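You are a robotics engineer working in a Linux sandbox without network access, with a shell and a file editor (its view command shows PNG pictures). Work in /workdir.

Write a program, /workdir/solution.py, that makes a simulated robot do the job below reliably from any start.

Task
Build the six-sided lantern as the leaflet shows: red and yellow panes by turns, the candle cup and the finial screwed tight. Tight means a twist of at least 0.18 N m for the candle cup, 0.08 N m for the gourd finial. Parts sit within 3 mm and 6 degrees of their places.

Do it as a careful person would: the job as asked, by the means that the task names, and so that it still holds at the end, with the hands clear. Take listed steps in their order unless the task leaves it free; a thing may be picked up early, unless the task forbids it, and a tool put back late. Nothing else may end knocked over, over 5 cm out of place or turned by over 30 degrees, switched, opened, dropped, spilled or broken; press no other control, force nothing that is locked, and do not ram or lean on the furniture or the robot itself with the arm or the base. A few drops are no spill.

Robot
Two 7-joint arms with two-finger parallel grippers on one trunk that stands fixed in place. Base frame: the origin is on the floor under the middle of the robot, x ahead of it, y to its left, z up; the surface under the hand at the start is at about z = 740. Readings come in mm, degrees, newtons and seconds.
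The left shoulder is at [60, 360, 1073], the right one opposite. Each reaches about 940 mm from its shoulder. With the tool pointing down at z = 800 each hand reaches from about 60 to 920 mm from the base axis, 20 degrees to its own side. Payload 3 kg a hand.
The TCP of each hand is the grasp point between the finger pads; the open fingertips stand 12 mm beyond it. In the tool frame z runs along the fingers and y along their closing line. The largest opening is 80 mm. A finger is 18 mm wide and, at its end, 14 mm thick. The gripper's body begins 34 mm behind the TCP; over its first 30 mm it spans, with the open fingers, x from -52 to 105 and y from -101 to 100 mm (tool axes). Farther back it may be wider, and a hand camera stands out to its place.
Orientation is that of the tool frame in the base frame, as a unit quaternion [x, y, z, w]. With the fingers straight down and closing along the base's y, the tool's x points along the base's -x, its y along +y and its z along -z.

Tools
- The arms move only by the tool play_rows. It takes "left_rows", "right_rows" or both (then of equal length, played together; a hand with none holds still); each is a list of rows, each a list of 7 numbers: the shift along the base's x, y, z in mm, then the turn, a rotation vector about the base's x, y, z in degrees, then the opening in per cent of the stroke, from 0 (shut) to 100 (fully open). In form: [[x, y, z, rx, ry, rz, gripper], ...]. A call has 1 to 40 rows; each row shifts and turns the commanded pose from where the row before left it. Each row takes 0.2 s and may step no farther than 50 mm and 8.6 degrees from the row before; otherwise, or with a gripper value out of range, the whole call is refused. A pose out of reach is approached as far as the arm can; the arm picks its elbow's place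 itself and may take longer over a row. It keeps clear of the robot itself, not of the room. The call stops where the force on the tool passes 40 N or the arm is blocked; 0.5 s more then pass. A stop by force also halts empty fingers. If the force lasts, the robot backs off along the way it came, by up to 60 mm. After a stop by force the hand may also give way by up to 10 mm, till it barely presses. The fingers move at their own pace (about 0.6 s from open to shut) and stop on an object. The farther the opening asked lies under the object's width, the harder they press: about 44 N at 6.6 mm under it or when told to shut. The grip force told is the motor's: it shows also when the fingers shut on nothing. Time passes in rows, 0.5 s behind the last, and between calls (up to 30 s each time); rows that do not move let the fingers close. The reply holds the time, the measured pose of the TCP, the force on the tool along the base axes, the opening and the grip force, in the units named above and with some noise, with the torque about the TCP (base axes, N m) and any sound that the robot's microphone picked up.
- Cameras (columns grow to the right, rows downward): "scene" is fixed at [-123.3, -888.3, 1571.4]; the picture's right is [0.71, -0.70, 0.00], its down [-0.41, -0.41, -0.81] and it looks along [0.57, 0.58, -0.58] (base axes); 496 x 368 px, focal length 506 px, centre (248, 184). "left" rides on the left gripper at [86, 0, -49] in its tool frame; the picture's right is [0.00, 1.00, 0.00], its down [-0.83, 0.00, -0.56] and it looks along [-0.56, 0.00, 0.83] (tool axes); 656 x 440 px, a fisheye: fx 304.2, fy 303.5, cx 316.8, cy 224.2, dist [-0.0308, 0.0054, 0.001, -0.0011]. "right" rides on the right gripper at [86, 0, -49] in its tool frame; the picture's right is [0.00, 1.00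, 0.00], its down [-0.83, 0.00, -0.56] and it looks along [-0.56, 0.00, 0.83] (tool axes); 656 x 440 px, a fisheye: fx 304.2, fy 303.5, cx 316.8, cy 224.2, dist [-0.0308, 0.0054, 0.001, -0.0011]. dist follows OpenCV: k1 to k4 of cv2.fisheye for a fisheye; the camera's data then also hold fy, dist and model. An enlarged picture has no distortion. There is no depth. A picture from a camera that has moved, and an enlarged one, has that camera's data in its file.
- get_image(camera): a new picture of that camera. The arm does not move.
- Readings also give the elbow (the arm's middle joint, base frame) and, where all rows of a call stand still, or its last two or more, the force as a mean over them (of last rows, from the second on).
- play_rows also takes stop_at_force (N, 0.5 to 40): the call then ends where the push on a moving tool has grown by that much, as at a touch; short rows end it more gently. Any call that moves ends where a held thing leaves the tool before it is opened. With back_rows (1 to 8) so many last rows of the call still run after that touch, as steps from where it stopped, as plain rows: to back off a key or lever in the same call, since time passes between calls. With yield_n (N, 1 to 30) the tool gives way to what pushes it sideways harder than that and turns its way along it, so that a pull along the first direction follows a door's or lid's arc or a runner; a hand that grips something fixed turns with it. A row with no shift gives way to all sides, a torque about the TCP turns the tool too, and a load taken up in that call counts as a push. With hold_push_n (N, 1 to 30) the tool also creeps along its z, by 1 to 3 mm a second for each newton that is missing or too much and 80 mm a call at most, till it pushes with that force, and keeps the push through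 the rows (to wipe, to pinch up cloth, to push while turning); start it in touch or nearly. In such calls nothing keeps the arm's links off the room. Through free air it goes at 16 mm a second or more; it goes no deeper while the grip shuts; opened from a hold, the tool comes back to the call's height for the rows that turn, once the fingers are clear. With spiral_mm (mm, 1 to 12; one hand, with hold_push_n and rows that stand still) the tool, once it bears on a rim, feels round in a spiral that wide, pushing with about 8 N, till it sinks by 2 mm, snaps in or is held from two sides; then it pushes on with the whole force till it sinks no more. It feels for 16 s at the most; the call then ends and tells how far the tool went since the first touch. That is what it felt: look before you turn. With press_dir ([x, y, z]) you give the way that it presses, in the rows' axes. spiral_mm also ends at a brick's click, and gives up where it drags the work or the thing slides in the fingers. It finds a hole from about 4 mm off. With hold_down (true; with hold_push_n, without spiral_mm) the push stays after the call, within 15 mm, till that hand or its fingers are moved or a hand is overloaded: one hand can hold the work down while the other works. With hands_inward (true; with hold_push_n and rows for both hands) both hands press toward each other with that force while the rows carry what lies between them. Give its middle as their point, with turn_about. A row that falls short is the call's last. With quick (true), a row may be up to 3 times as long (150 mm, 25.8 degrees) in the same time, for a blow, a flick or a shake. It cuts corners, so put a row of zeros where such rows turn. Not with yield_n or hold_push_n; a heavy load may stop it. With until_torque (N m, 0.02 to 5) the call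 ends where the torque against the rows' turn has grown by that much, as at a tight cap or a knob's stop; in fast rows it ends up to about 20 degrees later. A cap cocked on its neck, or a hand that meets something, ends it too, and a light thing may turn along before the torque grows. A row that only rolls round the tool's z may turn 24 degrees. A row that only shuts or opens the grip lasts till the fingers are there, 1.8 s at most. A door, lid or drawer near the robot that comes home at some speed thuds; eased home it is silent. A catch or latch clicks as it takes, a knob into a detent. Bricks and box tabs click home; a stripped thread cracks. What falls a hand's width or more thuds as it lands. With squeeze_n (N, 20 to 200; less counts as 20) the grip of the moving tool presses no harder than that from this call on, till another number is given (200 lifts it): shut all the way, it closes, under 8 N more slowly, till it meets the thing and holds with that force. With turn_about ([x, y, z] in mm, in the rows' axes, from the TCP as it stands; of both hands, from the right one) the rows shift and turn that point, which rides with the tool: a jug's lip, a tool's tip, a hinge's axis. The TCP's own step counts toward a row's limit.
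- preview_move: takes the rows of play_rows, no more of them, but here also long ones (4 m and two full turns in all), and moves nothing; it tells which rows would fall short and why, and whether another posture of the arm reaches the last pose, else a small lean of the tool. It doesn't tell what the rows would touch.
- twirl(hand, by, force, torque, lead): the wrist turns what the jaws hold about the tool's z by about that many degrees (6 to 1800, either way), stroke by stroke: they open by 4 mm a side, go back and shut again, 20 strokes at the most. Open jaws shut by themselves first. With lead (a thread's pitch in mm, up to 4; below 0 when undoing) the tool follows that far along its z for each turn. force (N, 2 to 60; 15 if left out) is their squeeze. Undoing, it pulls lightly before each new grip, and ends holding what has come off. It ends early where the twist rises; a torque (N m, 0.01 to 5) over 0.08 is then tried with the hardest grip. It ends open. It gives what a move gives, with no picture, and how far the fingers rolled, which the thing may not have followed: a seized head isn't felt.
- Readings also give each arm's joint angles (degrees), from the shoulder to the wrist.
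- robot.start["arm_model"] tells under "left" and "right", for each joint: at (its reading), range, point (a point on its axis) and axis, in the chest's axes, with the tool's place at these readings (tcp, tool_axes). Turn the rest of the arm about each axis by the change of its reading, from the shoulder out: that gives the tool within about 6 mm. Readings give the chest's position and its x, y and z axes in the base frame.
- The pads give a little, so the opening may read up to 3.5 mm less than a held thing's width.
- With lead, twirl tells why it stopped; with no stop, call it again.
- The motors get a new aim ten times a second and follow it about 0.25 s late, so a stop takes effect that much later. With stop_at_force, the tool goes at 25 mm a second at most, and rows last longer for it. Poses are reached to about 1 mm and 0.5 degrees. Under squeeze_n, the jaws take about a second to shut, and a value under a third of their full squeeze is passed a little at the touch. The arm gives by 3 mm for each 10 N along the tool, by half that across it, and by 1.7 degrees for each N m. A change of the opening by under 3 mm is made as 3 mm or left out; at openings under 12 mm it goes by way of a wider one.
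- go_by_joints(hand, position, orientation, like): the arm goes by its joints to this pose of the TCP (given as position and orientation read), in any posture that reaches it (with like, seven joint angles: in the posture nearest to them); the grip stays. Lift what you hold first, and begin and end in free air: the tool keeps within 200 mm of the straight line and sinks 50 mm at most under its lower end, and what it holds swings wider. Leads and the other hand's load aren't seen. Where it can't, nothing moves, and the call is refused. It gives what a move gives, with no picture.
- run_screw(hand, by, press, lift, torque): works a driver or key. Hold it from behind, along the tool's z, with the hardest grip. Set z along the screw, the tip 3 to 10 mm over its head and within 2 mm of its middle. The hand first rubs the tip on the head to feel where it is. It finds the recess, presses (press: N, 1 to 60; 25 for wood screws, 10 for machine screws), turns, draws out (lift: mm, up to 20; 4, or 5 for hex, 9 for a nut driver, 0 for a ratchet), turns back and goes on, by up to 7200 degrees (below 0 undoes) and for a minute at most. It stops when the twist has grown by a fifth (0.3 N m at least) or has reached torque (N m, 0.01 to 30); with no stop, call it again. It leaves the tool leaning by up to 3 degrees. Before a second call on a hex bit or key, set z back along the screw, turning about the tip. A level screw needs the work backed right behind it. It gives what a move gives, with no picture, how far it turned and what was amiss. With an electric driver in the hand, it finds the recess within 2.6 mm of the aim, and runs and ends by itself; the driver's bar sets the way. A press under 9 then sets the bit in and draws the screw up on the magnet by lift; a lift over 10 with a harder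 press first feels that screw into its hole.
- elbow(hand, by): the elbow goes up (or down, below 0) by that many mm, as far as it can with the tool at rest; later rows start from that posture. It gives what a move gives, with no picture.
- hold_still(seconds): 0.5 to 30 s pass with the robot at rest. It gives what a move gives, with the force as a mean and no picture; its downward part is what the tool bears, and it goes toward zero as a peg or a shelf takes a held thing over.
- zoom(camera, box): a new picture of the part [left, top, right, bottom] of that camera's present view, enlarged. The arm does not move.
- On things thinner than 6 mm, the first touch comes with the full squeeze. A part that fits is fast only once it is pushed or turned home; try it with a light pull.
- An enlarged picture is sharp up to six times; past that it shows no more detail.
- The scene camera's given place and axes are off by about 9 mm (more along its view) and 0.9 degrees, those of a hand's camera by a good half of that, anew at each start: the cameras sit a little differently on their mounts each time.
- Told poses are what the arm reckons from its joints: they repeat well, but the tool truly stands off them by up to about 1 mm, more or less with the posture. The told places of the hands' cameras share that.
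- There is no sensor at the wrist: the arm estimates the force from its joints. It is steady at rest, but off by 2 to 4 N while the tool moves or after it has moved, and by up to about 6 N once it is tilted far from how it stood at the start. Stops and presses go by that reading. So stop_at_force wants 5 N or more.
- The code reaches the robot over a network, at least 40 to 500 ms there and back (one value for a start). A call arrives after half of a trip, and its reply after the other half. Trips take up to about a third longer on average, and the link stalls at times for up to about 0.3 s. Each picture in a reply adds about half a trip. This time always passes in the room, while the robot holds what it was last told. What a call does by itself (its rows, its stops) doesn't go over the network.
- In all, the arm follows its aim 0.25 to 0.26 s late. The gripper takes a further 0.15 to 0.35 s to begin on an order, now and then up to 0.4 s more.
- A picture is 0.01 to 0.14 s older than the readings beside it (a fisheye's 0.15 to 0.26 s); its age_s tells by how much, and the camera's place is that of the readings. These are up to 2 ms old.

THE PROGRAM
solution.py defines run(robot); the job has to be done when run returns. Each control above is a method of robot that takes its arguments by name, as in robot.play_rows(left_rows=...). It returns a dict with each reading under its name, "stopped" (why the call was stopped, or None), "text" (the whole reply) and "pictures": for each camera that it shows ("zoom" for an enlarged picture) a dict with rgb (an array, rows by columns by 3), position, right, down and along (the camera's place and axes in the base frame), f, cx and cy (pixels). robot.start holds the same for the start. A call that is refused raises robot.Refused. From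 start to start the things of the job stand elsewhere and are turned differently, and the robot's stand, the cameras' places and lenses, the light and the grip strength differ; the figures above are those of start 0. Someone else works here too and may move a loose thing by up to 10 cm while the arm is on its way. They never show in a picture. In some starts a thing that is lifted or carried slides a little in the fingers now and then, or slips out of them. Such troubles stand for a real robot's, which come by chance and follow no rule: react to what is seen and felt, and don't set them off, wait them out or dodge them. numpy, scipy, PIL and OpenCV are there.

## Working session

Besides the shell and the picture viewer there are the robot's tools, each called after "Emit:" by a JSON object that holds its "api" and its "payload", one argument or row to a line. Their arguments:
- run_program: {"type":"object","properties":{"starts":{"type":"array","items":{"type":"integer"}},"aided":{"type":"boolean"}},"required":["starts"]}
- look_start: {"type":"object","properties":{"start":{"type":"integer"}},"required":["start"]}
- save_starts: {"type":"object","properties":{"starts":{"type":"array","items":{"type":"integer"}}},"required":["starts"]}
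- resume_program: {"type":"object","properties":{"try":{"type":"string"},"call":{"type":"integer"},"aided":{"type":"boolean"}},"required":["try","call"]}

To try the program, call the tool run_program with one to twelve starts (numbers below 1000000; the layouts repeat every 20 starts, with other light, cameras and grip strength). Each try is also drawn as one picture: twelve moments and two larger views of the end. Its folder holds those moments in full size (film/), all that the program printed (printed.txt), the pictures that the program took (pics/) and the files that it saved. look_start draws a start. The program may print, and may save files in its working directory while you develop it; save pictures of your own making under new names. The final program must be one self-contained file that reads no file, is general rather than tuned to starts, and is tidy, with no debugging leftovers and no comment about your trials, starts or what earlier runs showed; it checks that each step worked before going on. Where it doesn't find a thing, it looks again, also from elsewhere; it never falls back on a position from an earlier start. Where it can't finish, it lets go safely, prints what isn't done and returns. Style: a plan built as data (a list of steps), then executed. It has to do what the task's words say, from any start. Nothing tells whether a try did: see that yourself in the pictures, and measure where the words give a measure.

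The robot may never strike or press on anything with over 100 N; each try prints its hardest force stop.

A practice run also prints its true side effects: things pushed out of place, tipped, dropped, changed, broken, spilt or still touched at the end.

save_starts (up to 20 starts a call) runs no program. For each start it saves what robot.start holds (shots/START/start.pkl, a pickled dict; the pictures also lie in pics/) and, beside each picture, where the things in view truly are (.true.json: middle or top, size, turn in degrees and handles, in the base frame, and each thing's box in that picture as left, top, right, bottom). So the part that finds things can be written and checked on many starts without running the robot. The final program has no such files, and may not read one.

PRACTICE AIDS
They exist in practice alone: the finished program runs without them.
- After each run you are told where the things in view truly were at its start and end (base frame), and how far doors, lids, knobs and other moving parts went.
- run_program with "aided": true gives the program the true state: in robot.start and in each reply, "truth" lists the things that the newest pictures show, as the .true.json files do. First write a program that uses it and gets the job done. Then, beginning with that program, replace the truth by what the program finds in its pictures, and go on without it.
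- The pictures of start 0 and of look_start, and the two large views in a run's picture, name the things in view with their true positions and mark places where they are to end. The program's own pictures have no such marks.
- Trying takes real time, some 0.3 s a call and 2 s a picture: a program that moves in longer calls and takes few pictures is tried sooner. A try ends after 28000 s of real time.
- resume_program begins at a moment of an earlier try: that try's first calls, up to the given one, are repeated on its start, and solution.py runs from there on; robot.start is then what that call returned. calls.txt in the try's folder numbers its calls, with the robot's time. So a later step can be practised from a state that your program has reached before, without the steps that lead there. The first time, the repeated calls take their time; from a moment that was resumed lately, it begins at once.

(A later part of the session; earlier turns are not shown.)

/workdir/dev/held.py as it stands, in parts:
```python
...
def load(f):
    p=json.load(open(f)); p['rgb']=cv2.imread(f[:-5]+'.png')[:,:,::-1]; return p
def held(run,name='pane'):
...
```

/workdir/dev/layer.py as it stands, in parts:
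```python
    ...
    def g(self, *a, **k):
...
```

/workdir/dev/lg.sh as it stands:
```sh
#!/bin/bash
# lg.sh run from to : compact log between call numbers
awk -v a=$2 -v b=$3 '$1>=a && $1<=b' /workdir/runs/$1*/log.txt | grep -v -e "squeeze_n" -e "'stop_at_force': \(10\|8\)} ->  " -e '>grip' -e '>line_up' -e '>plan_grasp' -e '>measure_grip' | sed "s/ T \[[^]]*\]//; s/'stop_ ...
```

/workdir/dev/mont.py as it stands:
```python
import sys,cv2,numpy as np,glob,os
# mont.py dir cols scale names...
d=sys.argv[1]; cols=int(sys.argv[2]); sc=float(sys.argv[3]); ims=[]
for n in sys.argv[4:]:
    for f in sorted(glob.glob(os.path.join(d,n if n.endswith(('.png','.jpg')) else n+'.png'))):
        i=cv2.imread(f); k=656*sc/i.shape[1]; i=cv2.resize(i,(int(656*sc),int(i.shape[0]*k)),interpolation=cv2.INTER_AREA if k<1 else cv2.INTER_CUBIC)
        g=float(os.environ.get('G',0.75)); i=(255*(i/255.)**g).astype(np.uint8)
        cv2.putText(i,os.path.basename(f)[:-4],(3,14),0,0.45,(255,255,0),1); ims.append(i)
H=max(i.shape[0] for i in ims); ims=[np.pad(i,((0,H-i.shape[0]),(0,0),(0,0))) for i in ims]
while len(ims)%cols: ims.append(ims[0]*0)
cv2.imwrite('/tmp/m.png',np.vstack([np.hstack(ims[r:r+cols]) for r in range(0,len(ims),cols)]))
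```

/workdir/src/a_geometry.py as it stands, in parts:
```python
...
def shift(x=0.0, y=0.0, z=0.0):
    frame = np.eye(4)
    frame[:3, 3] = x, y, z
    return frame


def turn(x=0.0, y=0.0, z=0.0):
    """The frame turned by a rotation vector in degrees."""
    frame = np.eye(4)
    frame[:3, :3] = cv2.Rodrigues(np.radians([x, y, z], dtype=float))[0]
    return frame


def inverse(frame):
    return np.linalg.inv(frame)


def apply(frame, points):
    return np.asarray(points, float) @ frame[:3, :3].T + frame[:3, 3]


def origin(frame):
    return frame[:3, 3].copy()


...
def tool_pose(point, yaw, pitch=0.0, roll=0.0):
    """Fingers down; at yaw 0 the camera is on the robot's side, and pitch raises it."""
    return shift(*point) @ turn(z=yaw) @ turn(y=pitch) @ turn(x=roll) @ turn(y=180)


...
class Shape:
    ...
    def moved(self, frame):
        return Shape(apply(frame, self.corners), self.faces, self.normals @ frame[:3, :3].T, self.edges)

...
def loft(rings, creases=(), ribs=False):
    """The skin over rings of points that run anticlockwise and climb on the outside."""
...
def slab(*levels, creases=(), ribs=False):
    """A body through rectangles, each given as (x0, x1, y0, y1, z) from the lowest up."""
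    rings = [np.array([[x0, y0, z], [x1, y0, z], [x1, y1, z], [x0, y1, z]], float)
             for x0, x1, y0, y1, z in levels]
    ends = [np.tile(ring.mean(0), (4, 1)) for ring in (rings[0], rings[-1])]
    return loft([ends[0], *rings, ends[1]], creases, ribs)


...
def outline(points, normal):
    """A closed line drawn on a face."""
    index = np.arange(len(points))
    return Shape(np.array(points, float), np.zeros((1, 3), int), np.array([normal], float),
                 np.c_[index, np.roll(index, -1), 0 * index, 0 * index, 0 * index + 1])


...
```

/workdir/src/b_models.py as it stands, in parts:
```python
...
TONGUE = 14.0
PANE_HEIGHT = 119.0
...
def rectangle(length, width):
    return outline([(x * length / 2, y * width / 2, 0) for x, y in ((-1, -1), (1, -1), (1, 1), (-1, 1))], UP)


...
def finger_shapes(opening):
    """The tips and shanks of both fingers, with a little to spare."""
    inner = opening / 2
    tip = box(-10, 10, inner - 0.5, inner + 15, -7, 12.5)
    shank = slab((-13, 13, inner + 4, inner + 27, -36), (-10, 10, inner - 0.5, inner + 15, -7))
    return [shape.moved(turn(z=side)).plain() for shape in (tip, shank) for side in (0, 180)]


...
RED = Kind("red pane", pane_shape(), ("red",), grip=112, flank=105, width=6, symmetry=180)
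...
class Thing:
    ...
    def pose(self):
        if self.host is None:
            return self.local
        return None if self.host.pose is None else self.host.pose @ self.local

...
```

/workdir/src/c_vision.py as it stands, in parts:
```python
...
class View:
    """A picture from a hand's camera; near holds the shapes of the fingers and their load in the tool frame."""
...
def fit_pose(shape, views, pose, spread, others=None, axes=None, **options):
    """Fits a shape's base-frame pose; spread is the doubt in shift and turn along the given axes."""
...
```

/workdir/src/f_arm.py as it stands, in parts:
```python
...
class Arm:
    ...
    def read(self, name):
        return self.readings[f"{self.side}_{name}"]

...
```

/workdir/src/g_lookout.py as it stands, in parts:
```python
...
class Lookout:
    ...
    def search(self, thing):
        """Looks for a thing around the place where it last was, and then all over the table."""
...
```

View /tmp/m.png

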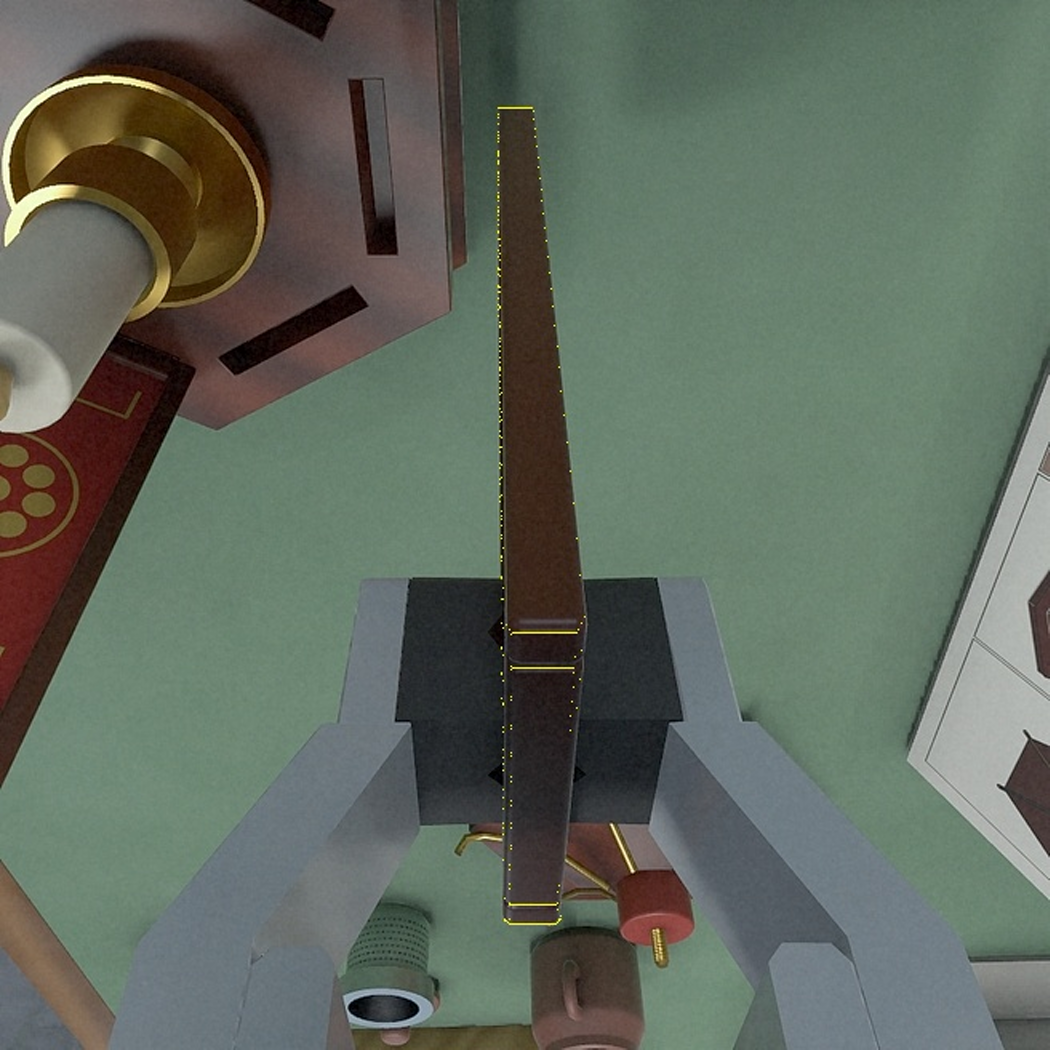

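```bash
cd /workdir && cat dev/held.py dev/core.py dev/falsepos.py | head -110; python - <<'E'
import json,glob
f=sorted(glob.glob('/workdir/shots/*/pics/*.true.json'))[0]
d=json.load(open(f))
d=d if isinstance(d,list) else d.get('things',d)
for t in d:
    if 'pane' in t['name'] or 'finial' in t['name'] or 'roof' in t['name']: print(t)
E
```

```text
exec(open('/workdir/dev/core.py').read())
import re,os
def pictures(run):
    calls=[l.split() for l in open(run+'/calls.txt') if l.strip() and l.split()[0].isdigit()]
    zc=[int(c[0]) for c in calls if c[-1]=='zoom']; zf=sorted(glob.glob(run+'/pics/*_zoom.json'),key=lambda f:int(os.path.basename(f).split('_')[0]))
    return dict(zip(zc,zf))
def load(f):
    p=json.load(open(f)); p['rgb']=cv2.imread(f[:-5]+'.png')[:,:,::-1]; return p
def held(run,name='pane'):
    z=pictures(run); st=pickle.load(open(sorted(glob.glob(run+'/state_*.pkl'))[-1],'rb')); cur=None; side=0
    for l in open(run+'/log.txt'):
        if '>take' in l: cur=l
        if '= grasp' in l: side=int('left' in l)
        if '= in hand' in l and cur and name in cur:
            n=int(l.split()[0]); p=load(z[n]); tool=told(p)@inverse(LENS)
            m=re.search(r'true (\[[^]]*\]) tilt (\S+)',l)
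            yield n,p,tool,st['arms'][side][0],(eval(m[1]),m[2]) if m else None
if __name__=='__main__':
    ims=[]
    for run in sys.argv[1:]:
        for n,p,tool,mount,tr in held('/workdir/runs/'+run):
            v=View(p,tool,mount,finger_shapes(6)); local=inverse(tool_pose((0,0,112),90+90)); 
            shape=RED.shape.moved(local)
            fs=[fit_pose(shape,[v],tool,(1.2,.4,1.2,.7,1.5,.7),axes=tool,balanced=True)]+[fit_pose(shape,[v],tool,(4,.5,4,1,6,1),axes=tool,searches=3,balanced=True) for _ in range(3)]
            f=max(fs,key=lambda f:f.support); P=f.pose@local
            tip=origin(inverse(tool)@P)
            print(run[-2:],n,' '.join('%.2f'%g.support for g in fs),f.state.round(1),'tip',tip.round(1),'err',(apply(P,RED.middle)-tr[0]).round(1),'tilt %.1f'%tilt(P),tr[1])
            ims.append(draw(v,shape,f.pose,n=500)[:,270:400])
    show(ims[:20],cols=20)
import pickle,glob,sys,time,json
for f in sorted(glob.glob('/workdir/src/*.py')): exec(compile(open(f).read(),f,'exec'))
np.set_printoptions(precision=3,suppress=True,linewidth=170)
def told(p):
    T=np.eye(4); A=np.c_[p['right'],p['down'],p['along']]; u,_,v=np.linalg.svd(A); T[:3,:3]=u@v; T[:3,3]=p['position']; return T
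NOM=np.eye(4); NOM[:3,:3]=np.array([[0,1,0],[-.8269,0,-.5624],[-.5624,0,.8269]]).T; NOM[:3,3]=[86,0,-48.6]
def mkview(p,corr=np.eye(4),usetool=False):
    C=told(p); tool=C@inverse(NOM)
    if usetool:
        tool=placed(tool,p['tool'][0]); C=tool@NOM
    return View(p,C@corr,tool,p['width'])
def draw(view,shape,pose,others=None,img=None,col=(0,255,255),n=900,g=.7,scale=1):
    if img is None:
        img=(255*(view.rgb[:,:,::-1]/255.)**g).astype('u1').copy()
        if scale!=1: img=cv2.resize(img,None,fx=scale,fy=scale,interpolation=cv2.INTER_CUBIC)
    F=inverse(view.camera)@pose; o=view.hand()+others if others else view.hand()
    e,s=visible_marks(view,shape,F,o,n); P=shape.corners[e[:,0]]*(1-s)+shape.corners[e[:,1]]*s
    for u in view.project(apply(F,P)):
        u=(u+.5)*scale-.5; img[int(round(u[1])),int(round(u[0]))]=col
    return img
def show(ims,cols=3,sc=1,f='/tmp/m.png'):
    H=max(i.shape[0] for i in ims);W=max(i.shape[1] for i in ims); ims=[np.pad(i,((0,H-i.shape[0]),(0,W-i.shape[1]),(0,0))) for i in ims]
    while len(ims)%cols: ims.append(ims[0]*0)
    m=np.vstack([np.hstack(ims[r:r+cols]) for r in range(0,len(ims),cols)])
    if sc!=1: m=cv2.resize(m,None,fx=sc,fy=sc,interpolation=cv2.INTER_AREA)
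    cv2.imwrite(f,m)
def shapefit(make,p0,free,views,place,spread,others=None,iters=5,count=700,reach=8,pspread=2.,x0=None,widths=(3,2,1.5,1.2,1,1),lens=False):
    """joint fit of shape numbers and state; place(x)-> model->camera frames"""
    p=dict(p0); spread=np.array(spread,float); x=np.zeros(len(spread)) if x0 is None else x0.copy(); fr=np.flatnonzero(spread)
    for it in range(iters):
        sh=make(**p); vs=[make(**{**p,k:p[k]+.01}).corners for k in free]
        m=Marks.__new__(Marks); m.views=views; m.parts=[]
        F=[place(x)]+[place(x+.01*np.eye(len(x))[k]) for k in fr]
        for i,v in enumerate(views):
            e,s=visible_marks(v,sh,F[0][i],v.hand()+others if others else v.hand(),count)
            pt=lambda C:C[e[:,0]]*(1-s)+C[e[:,1]]*s
            P=pt(sh.corners); u=v.project(apply(F[0][i],P))
            al=unit(v.project(apply(F[0][i],P+.05*unit(sh.corners[e[:,1]]-sh.corners[e[:,0]])))-u); n=al[:,::-1]*[1,-1]
            J=[v.project(apply(f[i],P)) for f in F[1:]]+[v.project(apply(F[0][i],pt(C))) for C in vs]
            if lens: J+=[v.centre+(u-v.centre)*1.0001,u+[.01,0],u+[0,.01]]
            m.parts.append((u,n,np.stack([((j-u)*n).sum(1)/.01 for j in J],1)))
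        m.slopes=np.vstack([q[2] for q in m.parts]); m.scan(reach)
        sp=np.r_[spread[fr],np.full(len(free),pspread),[1,1,1] if lens else []]
        st,w=m.settle(np.zeros(len(sp)),np.r_[-x[fr],np.zeros(len(sp)-len(fr))],sp,widths)
        x[fr]+=st[:len(fr)]
        for k,d in zip(free,st[len(fr):]): p[k]+=d
        if lens:
            for v in views: v.focal=v.focal*(1+st[-3]/100); v.centre=v.centre+st[-2:]
    r=m.found-m.slopes@st; sd=np.sqrt(np.diag(np.linalg.inv(m.certainty)))
    print('support %.2f rms %.2f'%(w.mean(),np.sqrt((w*r*r).sum()/w.sum())),{k:(round(float(p[k]),2),round(float(d),2)) for k,d in zip(free,sd[len(fr):])})
    return p,x
exec(open('/workdir/dev/held.py').read().split("if __name__")[0])
S=[x[2] for x in PLAN if len(x)>2]; K={k.name:k for k in (BASE,HOLDER,LEAFLET,ROOF,RED,YELLOW,PAN,CUP,CANDLE,FINIAL)}
def world(st):
    w=World(); w.things=[Thing(K[t[0]],t[1]) for t in st['things']]
    for t,(_,_,h,s,l) in zip(w.things,st['things']): t.host=None if h is None or isinstance(h,str) else w.things[h]; t.seat=None if s is None else S[s]
    w.table,w.clutter,w.seen=st['maps']; return w
if __name__=='__main__':
  for run in sys.argv[1:]:
    run='/workdir/runs/'+run; z=pictures(run); out=[]
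    for k in (2,5,6,7,8,9,10,11,12,13):
        if not os.path.exists(run+'/state_%02d.pkl'%k): continue
        st=pickle.load(open(run+'/state_%02d.pkl'%k,'rb')); w=world(st); n=max(c for c in z if c<=st['n']); a=st['arms'][st['arm']=='left']
        p=load(z[n]); tool=told(p)@inverse(LENS); v=View(p,tool,a[0],finger_shapes(40),a[2])
        seat=PLAN[k][2]; part=next(t for t in w.all(seat.kind) if t.seat is None); host=w.the(seat.host); goal=shift(z=seat.thread)@host.pose@seat.frame
        part.put(goal,host,seat); f=refit(part,goal,[v],w,1.0,True); g=refit(part,goal,[v],w,6.0,True)
        out.append('%s %.2f(%.0f,%.0f) %.2f'%(seat.kind.name[:8],f.support,norm(origin(f.pose)-origin(goal)),misalignment(seat.kind,f.pose,goal),g.support))
    print(' | '.join(out))
{'name': 'red lantern pane', 'centre': [616.0, 107.0, 806.0], 'size': [50.0, 6.0, 119.0], 'yaw': -128.0, 'tilt': 6, 'foot_top_z': [746.0, 865.0], 'box': [343, 211, 384, 298]}
{'name': 'yellow lantern pane', 'centre': [668.0, 66.0, 806.0], 'size': [50.0, 6.0, 119.0], 'yaw': -128.0, 'tilt': 6, 'foot_top_z': [746.0, 865.0], 'box': [303, 254, 342, 328]}
{'name': 'red lantern pane', 'centre': [572.0, 50.0, 806.0], 'size': [50.0, 6.0, 119.0], 'yaw': -128.0, 'tilt': 6, 'foot_top_z': [746.0, 865.0], 'box': [282, 179, 332, 269]}
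{'name': 'yellow lantern pane', 'centre': [624.0, 9.0, 806.0], 'size': [50.0, 6.0, 119.0], 'yaw': -128.0, 'tilt': 6, 'foot_top_z': [746.0, 865.0], 'box': [245, 216, 297, 303]}
{'name': 'red lantern pane', 'centre': [580.0, -48.0, 806.0], 'size': [50.0, 6.0, 119.0], 'yaw': -128.0, 'tilt': 6, 'foot_top_z': [746.0, 865.0], 'box': [184, 185, 247, 273]}
{'name': 'yellow lantern pane', 'centre': [528.0, -8.0, 806.0], 'size': [50.0, 6.0, 119.0], 'yaw': -128.0, 'tilt': 6, 'foot_top_z': [746.0, 865.0], 'box': [212, 141, 283, 230]}
{'name': 'lantern roof', 'centre': [612.0, -437.0, 772.0], 'size': [152.0, 132.0, 64.0], 'yaw': -106.0, 'tilt': 0, 'foot_top_z': [740.0, 804.0], 'box': [20, 175, 77, 257]}
{'name': 'gourd finial', 'centre': [469.0, -408.0, 753.0], 'size': [27.0, 27.0, 38.0], 'yaw': -53.0, 'tilt': 90, 'foot_top_z': [740.0, 767.0], 'box': [21, 129, 40, 155]}
{'name': 'panel holder', 'centre': [594.0, 33.0, 750.0], 'size': [204.0, 100.0, 20.0], 'yaw': -128.0, 'tilt': 0, 'foot_top_z': [740.0, 760.0], 'box': [209, 126, 384, 264]}
```

```bash
cd /workdir && cat > /tmp/t1.py <<'E'
exec(open('/workdir/dev/held.py').read().split("if __name__")[0])
def mk(sh=0.0,top=0.7,joint=True):
    window = outline([(-20.2, -3, 20.5), (20.2, -3, 20.5), (20.2, -3, 112.7), (-20.2, -3, 112.7)], (0, -1, 0))
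    tongue = slab((-19, 19, -2, 2, 0), (-20, 20, -3, 3, 1.3), (-20, 20, -3, 3, TONGUE))
    lv=[(-25+sh, 25-sh, -3+sh*.8, 3-sh*.8, TONGUE),(-25, 25, -3, 3, TONGUE+sh+.01), (-25, 25, -3, 3, PANE_HEIGHT - top),(-25+top, 25-top, -2.4, 2.4, PANE_HEIGHT)]
    frame = slab(*lv, creases=(4,) if joint<2 else (), ribs=True)
    s=tongue + frame  + window + window.moved(turn(z=180))
    return s+rectangle(40, 4.8).moved(shift(z=PANE_HEIGHT)) if joint else s
data=[]
for run in ['020_start42','020_start51','023_start49','023_start52','023_start53','023_start55','023_start56','023_start57','023_start59']:
    seen=set()
    for n,p,tool,mount,tr in held('/workdir/runs/'+run):
        if tr and tuple(np.array(tr[0][:2])//12) not in seen: data.append((run,n,p,tool,mount,tr)); seen.add(tuple(np.array(tr[0][:2])//12))
print(len(data))
for name,S in dict(old=mk(0,.7),sh=mk(.7,.7),sh1=mk(1,1),nocrease=mk(.7,.7,2),nojoint=mk(.7,.7,0)).items():
    E=[]
    for run,n,p,tool,mount,tr in data:
        v=View(p,tool,mount,finger_shapes(6)); local=inverse(tool_pose((0,0,112),180)); shape=S.moved(local)
        fs=[fit_pose(shape,[v],tool,(1.2,.4,1.2,.7,1.5,.7),axes=tool,balanced=True)]+[fit_pose(shape,[v],tool,(4,.5,5,1,s,1),axes=tool,searches=3,balanced=True) for s in (4,)]
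        f=max(fs,key=lambda f:f.support+.05*(f is fs[0])); P=f.pose@local
        e=(apply(P,RED.middle)-tr[0])@tool[:3,:3]
        E.append([*e,f.support,f.state[4],(origin(inverse(tool)@P))[0]])
    E=np.array(E); g=np.abs(E[:,0]+.8)<2.5; print(name,g.sum(),'mean',E[g].mean(0).round(2),'sd',E[g].std(0).round(2))
E
python /tmp/t1.py
```

```text
56
old 56 mean [-0.99 -0.04  0.9   0.81  0.55  0.91] sd [0.77 0.61 1.76 0.06 2.35 5.33]
sh 55 mean [-0.85 -0.04  0.67  0.8   0.53  0.8 ] sd [0.71 0.6  1.27 0.05 2.53 4.88]
sh1 55 mean [-0.6  -0.04  0.45  0.78  0.39  0.9 ] sd [0.7  0.61 1.3  0.05 2.67 4.88]
nocrease 54 mean [-0.91 -0.05  0.61  0.83  0.36  0.36] sd [0.64 0.61 0.99 0.04 2.12 3.78]
nojoint 54 mean [-1.11 -0.03  1.14  0.83  0.59  0.66] sd [0.84 0.62 1.73 0.05 1.94 4.53]
```

```bash
cd /workdir && python - <<'E'
s=open('/tmp/t1.py').read()
s=s.replace("data=[]","""def ring(x,y,z,b): return [(x,-y+b,z),(x,y-b,z),(x-b,y,z),(-x+b,y,z),(-x,y-b,z),(-x,-y+b,z),(-x+b,-y,z),(x-b,-y,z)]
def mk2(c=.7,b=1,creases=(4,),jw=4.8):
    window = outline([(-20.2, -3, 20.5), (20.2, -3, 20.5), (20.2, -3, 112.7), (-20.2, -3, 112.7)], (0, -1, 0))
    tongue = slab((-19, 19, -2, 2, 0), (-20, 20, -3, 3, 1.3), (-20, 20, -3, 3, TONGUE))
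    frame=loft([ring(0,0,14,0),ring(25-c,3-c,14,b-c+.1),ring(25,3,14+c,b),ring(25,3,119-c,b),ring(25-c,3-c,119,b-c+.1),ring(0,0,119,0)],creases)
    return tongue+frame+window + window.moved(turn(z=180))+rectangle(40, jw).moved(shift(z=PANE_HEIGHT))
data=[]""")
s=s.replace("dict(old=mk(0,.7),sh=mk(.7,.7),sh1=mk(1,1),nocrease=mk(.7,.7,2),nojoint=mk(.7,.7,0))","dict(a=mk2(),b=mk2(creases=()),c=mk2(1,1,()),d=mk2(1,1.2,(3,)),e=mk2(1,1.2,(3,4)))")
open('/tmp/t1.py','w').write(s)
E
python /tmp/t1.py
```

```text
56
a 56 mean [-0.89 -0.04  0.62  0.8   0.76  1.23] sd [0.74 0.61 1.32 0.05 3.   5.66]
b 56 mean [-0.65 -0.05  0.73  0.85  0.5   1.2 ] sd [0.75 0.62 1.64 0.05 2.77 5.72]
c 56 mean [-0.54 -0.04  0.56  0.82  0.5   1.31] sd [0.86 0.61 1.77 0.04 3.23 5.78]
d 54 mean [-0.83 -0.03  0.5   0.72  0.36  0.49] sd [0.75 0.63 1.58 0.06 0.9  2.83]
e 54 mean [-0.59 -0.03  0.37  0.64  0.07  0.42] sd [0.76 0.63 1.55 0.04 0.65 2.79]
```

```bash
cd /workdir && grep -E '!!|= grasp|####|>set_down|>insert|>search|recognise.*True|= red pane|sound|heard' runs/023_start48/log.txt | awk '$1>180' | sed 's/  */ /g' | cut -c1-170 | awk '{k=$3$4; if(k==p && k ~ /insert/){c++} else print; p=k}' | head -90
```

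```text
 181 349.7 >insert red pane
 194 371.1 = red pane [448.6 -28.7 757.9] tilt 0.0 yaw -41.3 | err [-0.4 0.3 0.4] true [449.0, -29.0, 817.0] tilt 0 yaw -41.0
 194 371.1 #### step 7 stand red pane 2 in its slot
 195 371.1 = grasp left tool [641.2 185.6 858.1] z [-0.0, -0.0, -1.0] yaw -98 in part [ 0. -0. 112.] w 6 44.05 merit 23
 207 391.1 >insert red pane
 220 412.0 = red pane [527.1 -2.2 758. ] tilt 0.0 yaw -101.2 | err [-0.9 -0.2 -0.5] true [528.0, -2.0, 818.0] tilt 0 yaw -101.0
 220 412.0 #### step 8 stand red pane 3 in its slot
 221 412.0 = grasp left tool [650.8 256.9 857.4] z [-0.0, -0.0, -1.0] yaw -98 in part [ 0. 0. 112.] w 6 44.05 merit 23
 231 428.6 >insert red pane
 232 431.1 !! line_up the red pane slipped out of the fingers
 234 434.4 >search red pane
 244 453.9 = red pane [535.1 115.5 739.6] tilt 88.6 yaw -89.7 | err [-1.4 1.1 -2. ] true [477.0, 114.0, 743.0] tilt 90 yaw 91.0
 245 453.9 = grasp left tool [430.1 114.8 756. ] z [0.69, 0.01, -0.72] yaw -180 in part [ -0.1 13.9 105.3] w 50.0 60.0 merit -2
 248 463.0 = red pane [535.1 116.5 739.1] tilt 89.6 yaw -89.6 | err [-1.4 2.1 -3.5] true [477.0, 114.0, 743.0] tilt 90 yaw 91.0
 253 474.2 >insert red pane
 253 474.2 >set_down 
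 253 474.2 >insert red pane
 265 497.6 = grasp left tool [648.5 259.2 857. ] z [-0.0, -0.0, -1.0] yaw -98 in part [ 0. 0. 112.] w 6 44.05 merit 23
 273 513.3 >insert red pane
 274 515.6 !! line_up the red pane slipped out of the fingers
 276 519.0 >search red pane
 286 538.8 = red pane [559.6 226.1 741.6] tilt 90.6 yaw 152.7 | err [-2.1 2. -2. ] true [589.0, 277.0, 743.0] tilt 90 yaw 153.0
 287 538.8 = grasp left tool [573.4 252.8 755.9] z [-0.15, -0.23, -0.96] yaw -117 in part [ 0.4 14.6 29.9] w 50.0 60.0 merit -32
 290 546.0 = red pane [559.2 224. 739.2] tilt 88.7 yaw 152.5 | err [-2.3 -0.3 -2.4] true [589.0, 277.0, 743.0] tilt 90 yaw 153.0
 296 558.1 >insert red pane
 296 558.1 >set_down 
 296 558.1 >insert red pane
 302 569.2 >search red pane
 312 592.0 recognise red pane True 0.63 [429.8 279.2 741. ] tilt 90.1 yaw 26.2
 312 592.0 = red pane [432.7 273. 742.4] tilt 90.5 yaw 26.1 | err [-1.1 0.6 -1.1] true [460.0, 219.0, 743.0] tilt 90 yaw -154.0
 314 592.0 = grasp left tool [470.2 196.7 755.9] z [-0.22, 0.46, -0.86] yaw -64 in part [ 0.1 14.2 84.9] w 50.0 74.0 merit 3
 317 598.1 = red pane [433.5 271.4 745.5] tilt 92.6 yaw 26.6 | err [ 0.1 -0.8 -0.2] true [460.0, 219.0, 743.0] tilt 90 yaw -154.0
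 323 610.9 >insert red pane
 323 610.9 >set_down 
 323 610.9 >insert red pane
 350 649.4 = grasp left tool [652.3 257.6 859.1] z [-0.0, -0.0, -1.0] yaw -99 in part [ 0. -0. 112.] w 6 44.05 merit 23
 357 663.7 !! grip the fingers shut to 0 mm instead of 6 mm
 359 666.9 >search red pane
 363 674.3 !! confirm the red pane is not at its seat
 363 674.3 = red pane None 
 373 693.4 recognise red pane True 0.60 [642.8 258. 750.9] tilt 37.4 yaw 81.8
 373 693.4 = red pane [642.8 258. 750.9] tilt 37.4 yaw 81.8 | err [ -7.5 0.7 -10.8] true [686.0, 252.0, 809.0] tilt 142 yaw -98.0
 374 693.4 = grasp left tool [678.8 252.7 798.6] z [0.6, -0.08, -0.79] yaw -8 in part [ 0. 0. 60.] w 50.0 74.0 merit -18
 377 701.5 = red pane [643.1 257.9 752.1] tilt 39.0 yaw 79.4 | err [ -5.9 0.3 -10.7] true [686.0, 252.0, 809.0] tilt 142 yaw -98.0
 382 712.7 >insert red pane
 382 712.7 >set_down 
 382 712.7 >insert red pane
 387 724.6 >search red pane
 397 746.5 = red pane [491.2 155.3 742.5] tilt 90.4 yaw -154.9 | err [-2.1 1.2 -0.9] true [468.0, 208.0, 743.0] tilt 90 yaw -155.0
 399 746.5 = grasp left tool [446.7 250.4 756.4] z [0.2, -0.46, -0.86] yaw -65 in part [ 0.2 14.6 104.9] w 50.0 74.0 merit 8
 402 752.5 = red pane [493. 152.7 742.4] tilt 89.4 yaw -154.9 | err [-0.3 -1.4 0.1] true [468.0, 208.0, 743.0] tilt 90 yaw -155.0
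 407 763.5 >insert red pane
 407 763.5 >set_down 
 407 763.5 >insert red pane
 408 767.0 play 35 {} -> row 15 (left held thing left the tool; the c [507.1 251. 938.1] yaw -103 F [1.1, -0.3, 1.0] T [0.16, 0.0, -0.07] w 20.0 heard: thud
 408 767.0 !! line_up the red pane slipped out of the fingers
 410 770.4 >search red pane
 420 790.4 recognise red pane True 0.65 [476.1 159.1 749.8] tilt 89.7 yaw 169.2
 420 790.4 = red pane [476.1 159.1 749.8] tilt 89.7 yaw 169.2 | err [-3.7 1.5 7.1] true [491.0, 216.0, 743.0] tilt 90 yaw 169.0
 421 790.4 = grasp left tool [495.8 262.2 760.7] z [-0.18, -0.47, -0.86] yaw -99 in part [ 1. 10.3 105.1] w 50.0 74.0 merit 5
 424 797.9 = red pane [475.4 156.8 750.5] tilt 90.5 yaw 167.4 | err [-2.6 -1.1 7. ] true [491.0, 216.0, 743.0] tilt 90 yaw 169.0
 431 811.0 >insert red pane
 431 811.0 >set_down 
 431 811.0 >insert red pane
 587 1013.5 >search red pane
 597 1036.3 = red pane [489.2 169.2 741.3] tilt 89.2 yaw -154.3 | err [-0.6 -0.2 -0.9] true [464.0, 223.0, 743.0] tilt 90 yaw -154.0
 598 1036.3 = grasp left tool [443.6 263.8 755.8] z [0.22, -0.44, -0.87] yaw -64 in part [ -0.1 13.1 105.2] w 50.0 74.0 merit 8
 601 1041.8 = red pane [488.7 170.6 741. ] tilt 87.4 yaw -154.6 | err [-0.8 1.3 0.8] true [464.0, 223.0, 743.0] tilt 90 yaw -154.0
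 606 1052.8 >insert red pane
 606 1052.8 >set_down 
 606 1052.8 >insert red pane
 607 1054.3 !! line_up the red pane slipped out of the fingers
 609 1057.7 >search red pane
 619 1079.3 recognise red pane True 0.87 [488.9 198.4 740.2] tilt 89.0 yaw -139.9
 619 1079.3 = red pane [488.9 198.4 740.2] tilt 89.0 yaw -139.9 | err [-1.4 -0.1 -1.8] true [452.0, 244.0, 743.0] tilt 90 yaw -140.0
 622 1079.3 = grasp left tool [434.2 263.4 756. ] z [0.31, -0.38, -0.87] yaw -50 in part [ 0.1 14.3 85.3] w 50.0 74.0 merit 2
 625 1086.7 = red pane [489.3 197.5 739.4] tilt 87.9 yaw -140.3 | err [-0.6 -0.7 -1.4] true [452.0, 244.0, 743.0] tilt 90 yaw -140.0
 630 1097.9 >insert red pane
 630 1097.9 >set_down 
 630 1097.9 >insert red pane
 653 1130.5 !! insert the left hand did not arrive: out of reach
 653 1130.5 #### step 16 take the hands away
 653 1130.5 >set_down 
 653 1130.5 >insert red pane
 658 1135.2 !! insert the left hand did not arrive: out of reach
 659 1137.1 >set_down 
 659 1137.1 >insert red pane
 664 1141.8 !! insert the left hand did not arrive: out of reach
 665 1143.8 >set_down 
 665 1143.8 >insert red pane
```

```bash
cd /workdir && W=170 dev/lg.sh 023_start48 424 470 | grep -v -e '>check' | head -48; W=250 dev/lg.sh 023_start48 630 654 | grep -v -e '>check'; ls runs/023_start48/o0{25,32,43,63}*grip*
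```

```text
 424 797.9 fits ['0.51'] state [ 1.2 -2.6 -0.2 -1.7 -4.3 -1.8]
 424 797.9 = red pane [475.4 156.8 750.5] tilt 90.5 yaw 167.4 | err [-2.6 -1.1 7. ] true [491.0, 216.0, 743.0] tilt 90 yaw 169.0
 429 807.0 play 3 {saf: 7} -> [498. 259.5 760. ] yaw -102 F [1.9, 1.5, 1.7] w 74.2
 431 811.0 play 5 {saf: 25} -> [497.6 260.2 781.3] yaw -102 F [1.8, 1.3, 0.7] w 48.9
 431 811.0 >insert red pane
 431 811.0 >set_down 
 431 811.0 >insert red pane
 433 817.9 fits ['0.33', '0.74', '0.69', '0.74'] state [ 1.5 -1.2 6.6 0.1 5. 1.8]
 433 817.9 = in hand [ -0.2 16.5 107.6] [-42.2 -43.9 83.9] pose [665.8 259.5 831.7] tilt 5.0 yaw 80.8 | err [ 3.8 0.5 -0. ] true [657.0, 258.0, 891.0] tilt 1 yaw 81.0
 434 817.9 fits ['0.94'] state [ 0.6 0.5 -0.9 0. 0. 0.1]
 434 817.9 = holder [673.5 181.3 739.1] tilt 0.0 yaw -98.3 | err [ 0.5 -0.7 -0.9] true [673.0, 182.0, 750.0] tilt 0 yaw -98.0
 436 820.4 fits ['0.75', '0.76', '0.76', '0.76'] state [ 0.1 -0.1 -0.1 0.8 0. 1. ]
 436 820.4 = in hand [ -0.2 16.5 107.6] [-41.6 -44.6 84.3] pose [651.8 258.1 833.3] tilt 1.1 yaw 81.7 | err [ 4.4 1. -0.2] true [647.0, 256.0, 893.0] tilt 5 yaw 82.0
 437 820.4 fits ['0.87'] state [ 0.1 -0.2 -0.7 0. 0. -0.1]
 437 820.4 = holder [673.6 181.1 739.3] tilt 0.0 yaw -98.3 | err [ 0.6 -0.9 -0.7] true [673.0, 182.0, 750.0] tilt 0 yaw -98.0
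 446 832.9 play 15 {saf: 7} -> row 3 (left force changed by as much as was [634.6 259.4 868.5] yaw -186 F [0.9, 0.5, 5.4] w 48.9
 449 836.1 fits ['0.75', '0.76', '0.76', '0.76'] state [ 0. -0. -0. 0.4 0. 0.6]
 449 836.1 = in hand [ -0.2 16.5 107.5] [-41.2 -45. 84.5] pose [651.7 258.2 833.1] tilt 0.5 yaw 81.7 | err [ 4.4 1.7 -0.4] true [647.0, 256.0, 893.0] tilt 5 yaw 82.0
 450 836.1 fits ['0.87'] state [-0.3 0.2 -0.7 0. 0. -0. ]
 450 836.1 = holder [673.3 181.4 739.3] tilt 0.0 yaw -98.4 | err [ 0.3 -0.6 -0.7] true [673.0, 182.0, 750.0] tilt 0 yaw -98.0
 461 850.8 play 14 {saf: 7} -> row 3 (left force changed by as much as was [635.4 259.4 868.4] yaw -186 F [1.1, -0.4, 3.5] w 48.9
 464 854.1 fits ['0.76', '0.69', '0.70', '0.69'] state [ 0.1 -0. 0.1 0.2 0. 0.2]
 464 854.1 = in hand [ -0.3 16.6 107.5] [-40.9 -45.2 84.7] pose [651.1 258.1 832.2] tilt 0.3 yaw 81.7 | err [ 4.2 1.8 -0.3] true [647.0, 256.0, 892.0] tilt 6 yaw 82.0
 465 854.1 fits ['0.87'] state [ 0.1 -0. -0.9 0. 0. -0. ]
 465 854.1 = holder [673.4 181.3 739.1] tilt 0.0 yaw -98.4 | err [ 0.4 -0.7 -0.9] true [673.0, 182.0, 750.0] tilt 0 yaw -98.0
 630 1097.9 play 5 {saf: 25} -> [434.5 262.8 778.8] yaw -50 F [1.6, 1.1, 0.9] w 48.9
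 630 1097.9 >insert red pane
 630 1097.9 >set_down 
 630 1097.9 >insert red pane
 632 1106.1 fits ['0.70', '0.71', '0.71', '0.71'] state [-0.6 0.1 -0.9 -0.3 -1.3 -0.8]
 632 1106.1 = in hand [ 0. 13.8 85.6] [-46.9 -46.7 80.6] pose [652. 257.9 831.8] tilt 0.1 yaw 82.0 | err [ 1. -1.2 -0.7] true [651.0, 259.0, 892.0] tilt 2 yaw 82.0
 633 1106.1 fits ['0.92'] state [-0.2 0.2 -1.1 0. 0. 0.1]
 633 1106.1 = holder [673.5 181.5 738.9] tilt 0.0 yaw -98.3 | err [ 0.5 -0.5 -1.1] true [673.0, 182.0, 750.0] tilt 0 yaw -98.0
 647 1123.9 play 15 {saf: 7} -> row 4 (left force changed by as much as was [637.9 259.6 847. ] yaw -188 F [0.5, -1.0, 3.5] w 48.9
 650 1127.2 fits ['0.69', '0.67', '0.71', '0.71'] state [-0. 0.2 -0.8 -0.4 -1.5 -0.4]
 650 1127.2 = in hand [ 0.2 13.3 86.2] [-47.9 -47.7 80.2] pose [648.8 257.9 831.3] tilt 0.9 yaw 81.9 | err [-0.3 -1.2 -0.2] true [650.0, 259.0, 891.0] tilt 2 yaw 82.0
 651 1127.2 fits ['0.94'] state [ 0.5 -0.1 -0.4 0. 0. -0.1]
 651 1127.2 = holder [674. 181.4 739.6] tilt 0.0 yaw -98.3 | err [ 1. -0.6 -0.4] true [673.0, 182.0, 750.0] tilt 0 yaw -98.0
 653 1130.5 !! insert the left hand did not arrive: out of reach
 653 1130.5 #### step 16 take the hands away
 653 1130.5 >set_down 
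 653 1130.5 >insert red pane
runs/023_start48/o0256_measure_grip_.jpg
runs/023_start48/o0325_measure_grip_.jpg
runs/023_start48/o0433_measure_grip_.jpg
runs/023_start48/o0436_measure_grip_.jpg
runs/023_start48/o0632_measure_grip_.jpg
```

```bash
cd /workdir && python dev/mont.py runs/023_start48 2 0.85 'o0256_m*' 'o0325_m*' 'o0436_m*' 'o0632_m*'
```

```text
Traceback (most recent call last):
  File "/workdir/dev/mont.py", line 9, in <module>
    H=max(i.shape[0] for i in ims); ims=[np.pad(i,((0,H-i.shape[0]),(0,0),(0,0))) for i in ims]
ValueError: max() iterable argument is empty
```

View /tmp/m.png

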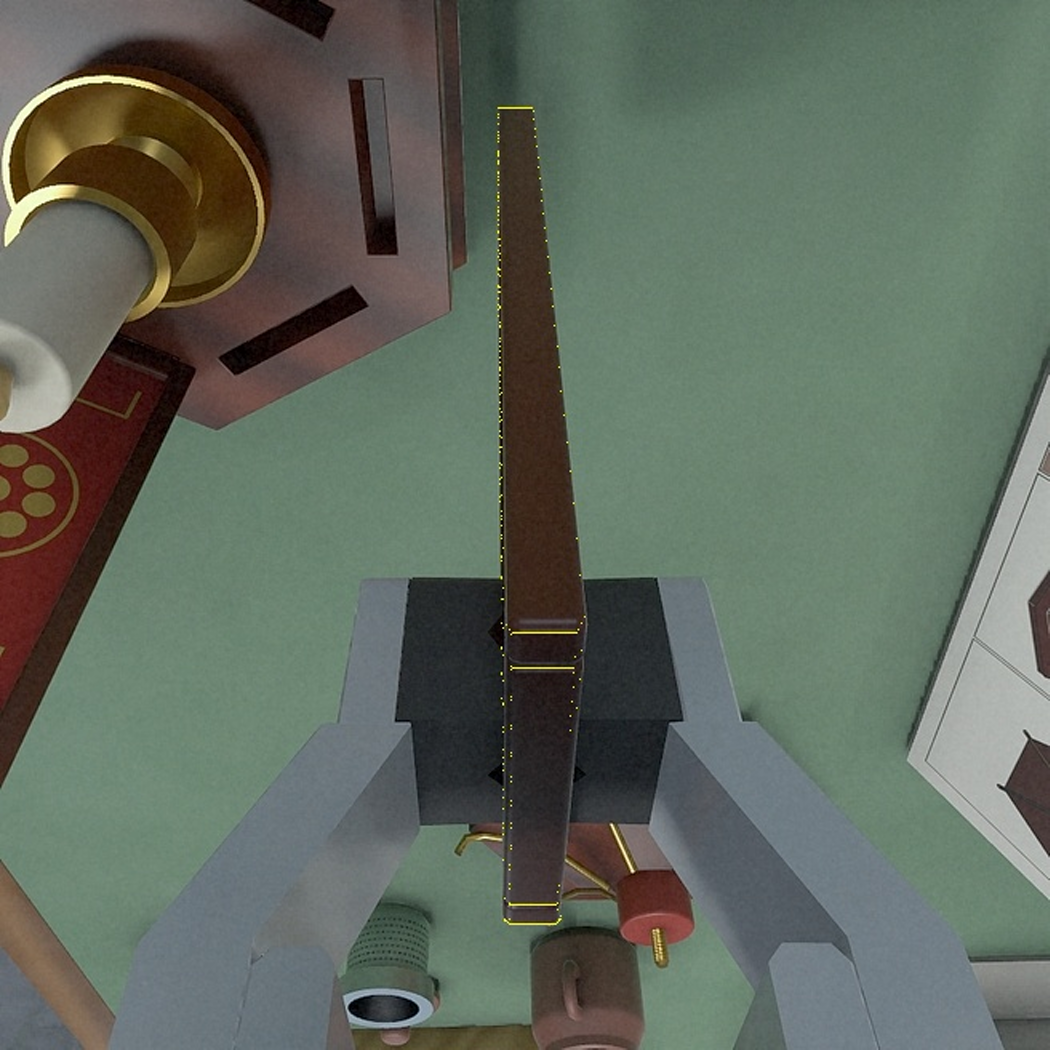

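```bash
cd /workdir && cat dev/mont.py; python dev/mont.py 023_start48 2 0.85 'o0256_m*' 'o0325_m*' 'o0436_m*' 'o0632_m*'
```

```text
import sys,cv2,numpy as np,glob,os
# mont.py dir cols scale names...
d=sys.argv[1]; cols=int(sys.argv[2]); sc=float(sys.argv[3]); ims=[]
for n in sys.argv[4:]:
    for f in sorted(glob.glob(os.path.join(d,n if n.endswith(('.png','.jpg')) else n+'.png'))):
        i=cv2.imread(f); k=656*sc/i.shape[1]; i=cv2.resize(i,(int(656*sc),int(i.shape[0]*k)),interpolation=cv2.INTER_AREA if k<1 else cv2.INTER_CUBIC)
        g=float(os.environ.get('G',0.75)); i=(255*(i/255.)**g).astype(np.uint8)
        cv2.putText(i,os.path.basename(f)[:-4],(3,14),0,0.45,(255,255,0),1); ims.append(i)
H=max(i.shape[0] for i in ims); ims=[np.pad(i,((0,H-i.shape[0]),(0,0),(0,0))) for i in ims]
while len(ims)%cols: ims.append(ims[0]*0)
cv2.imwrite('/tmp/m.png',np.vstack([np.hstack(ims[r:r+cols]) for r in range(0,len(ims),cols)]))Traceback (most recent call last):
  File "/workdir/dev/mont.py", line 9, in <module>
    H=max(i.shape[0] for i in ims); ims=[np.pad(i,((0,H-i.shape[0]),(0,0),(0,0))) for i in ims]
ValueError: max() iterable argument is empty
```

View /tmp/m.png

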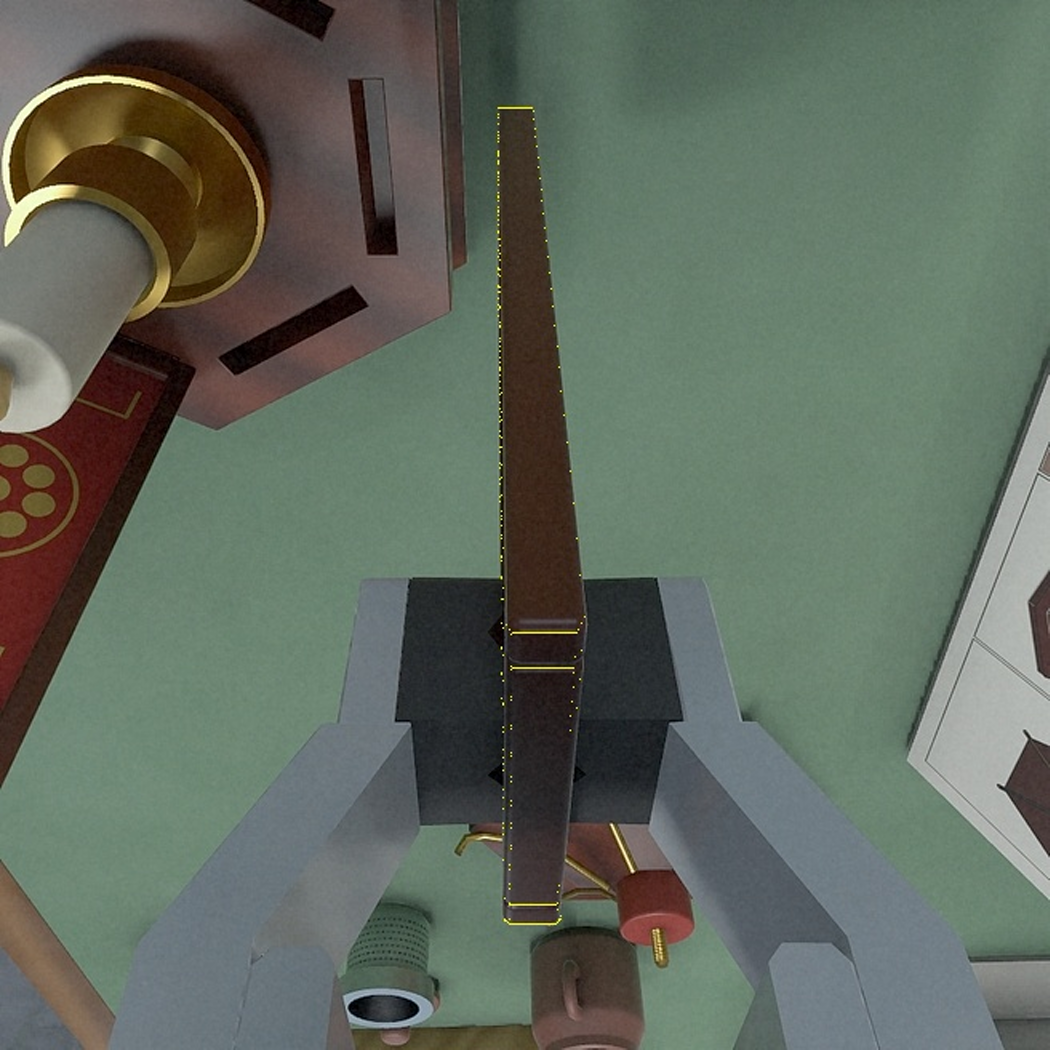

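```bash
cd /workdir && python dev/mont.py runs/023_start48 2 0.8 'o0256_m*.jpg' 'o0325_m*.jpg' 'o0436_m*.jpg' 'o0632_m*.jpg' && echo ok
```

```text
ok
```

View /tmp/m.png

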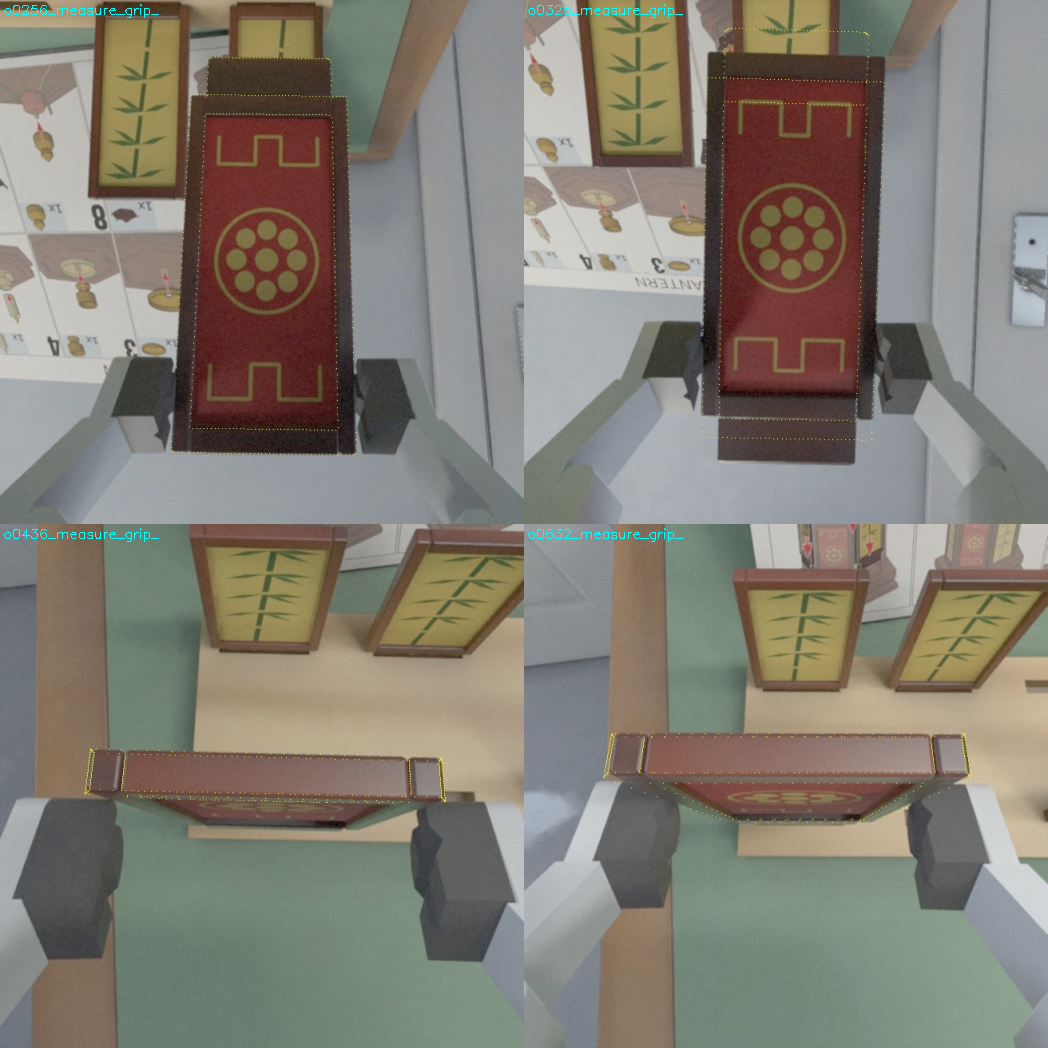

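```bash
cd /workdir && ls runs/023_start59 | grep -v -e '^o0' -e state_; for f in runs/02[03]*/log.txt; do echo $f $(grep -c '>search' $f) $(grep -c 'slipped' $f) $(grep -A1 '>check' $f | grep fits | python -c "
import sys,re
o=[]
for l in sys.stdin:
    v=[float(x) for x in re.search(r'state \[([^]]*)',l)[1].split()]
    if max(map(abs,v[:2]))>5: o.append(l.split()[0]+str(v[:2]))
print(*o)"); done; cat runs/023_start53/printed.txt | cut -c1-200 | head; cat dev/sub.py
```

```text
calls.txt
film
film.png
log.txt
map.png
pics
printed.txt
solution.py
runs/020_start42/log.txt 1 0
runs/020_start46/log.txt 16 0 510[-1.2, 13.9]
runs/020_start47/log.txt 11 0
runs/020_start51/log.txt 1 0
runs/023_start48/log.txt 8 4
runs/023_start49/log.txt 1 1
runs/023_start52/log.txt 1 1
runs/023_start53/log.txt 1 0
runs/023_start55/log.txt 0 0
runs/023_start56/log.txt 1 0
runs/023_start57/log.txt 0 0
runs/023_start59/log.txt 1 1 178[2.1, 15.1]
square the roof: the roof is not at its seat
square the roof: 'NoneType' object has no attribute 'pose'
square the roof: 'NoneType' object has no attribute 'pose'
square the roof: 'NoneType' object has no attribute 'pose'
square the roof: 'NoneType' object has no attribute 'pose'
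square the roof: 'NoneType' object has no attribute 'pose'
Not done: square the roof
def sub(p,*pairs):
    p='/workdir/'+p; s=open(p).read()
    for a,b in pairs:
        assert a in s,(p,a)
        s=s.replace(a,b)
    open(p,'w').write(s)
def cut(p,a,b,new):
    p='/workdir/'+p; s=open(p).read(); i=s.index(a); j=s.index(b,i) if b else len(s); open(p,'w').write(s[:i]+new+s[j:])
```

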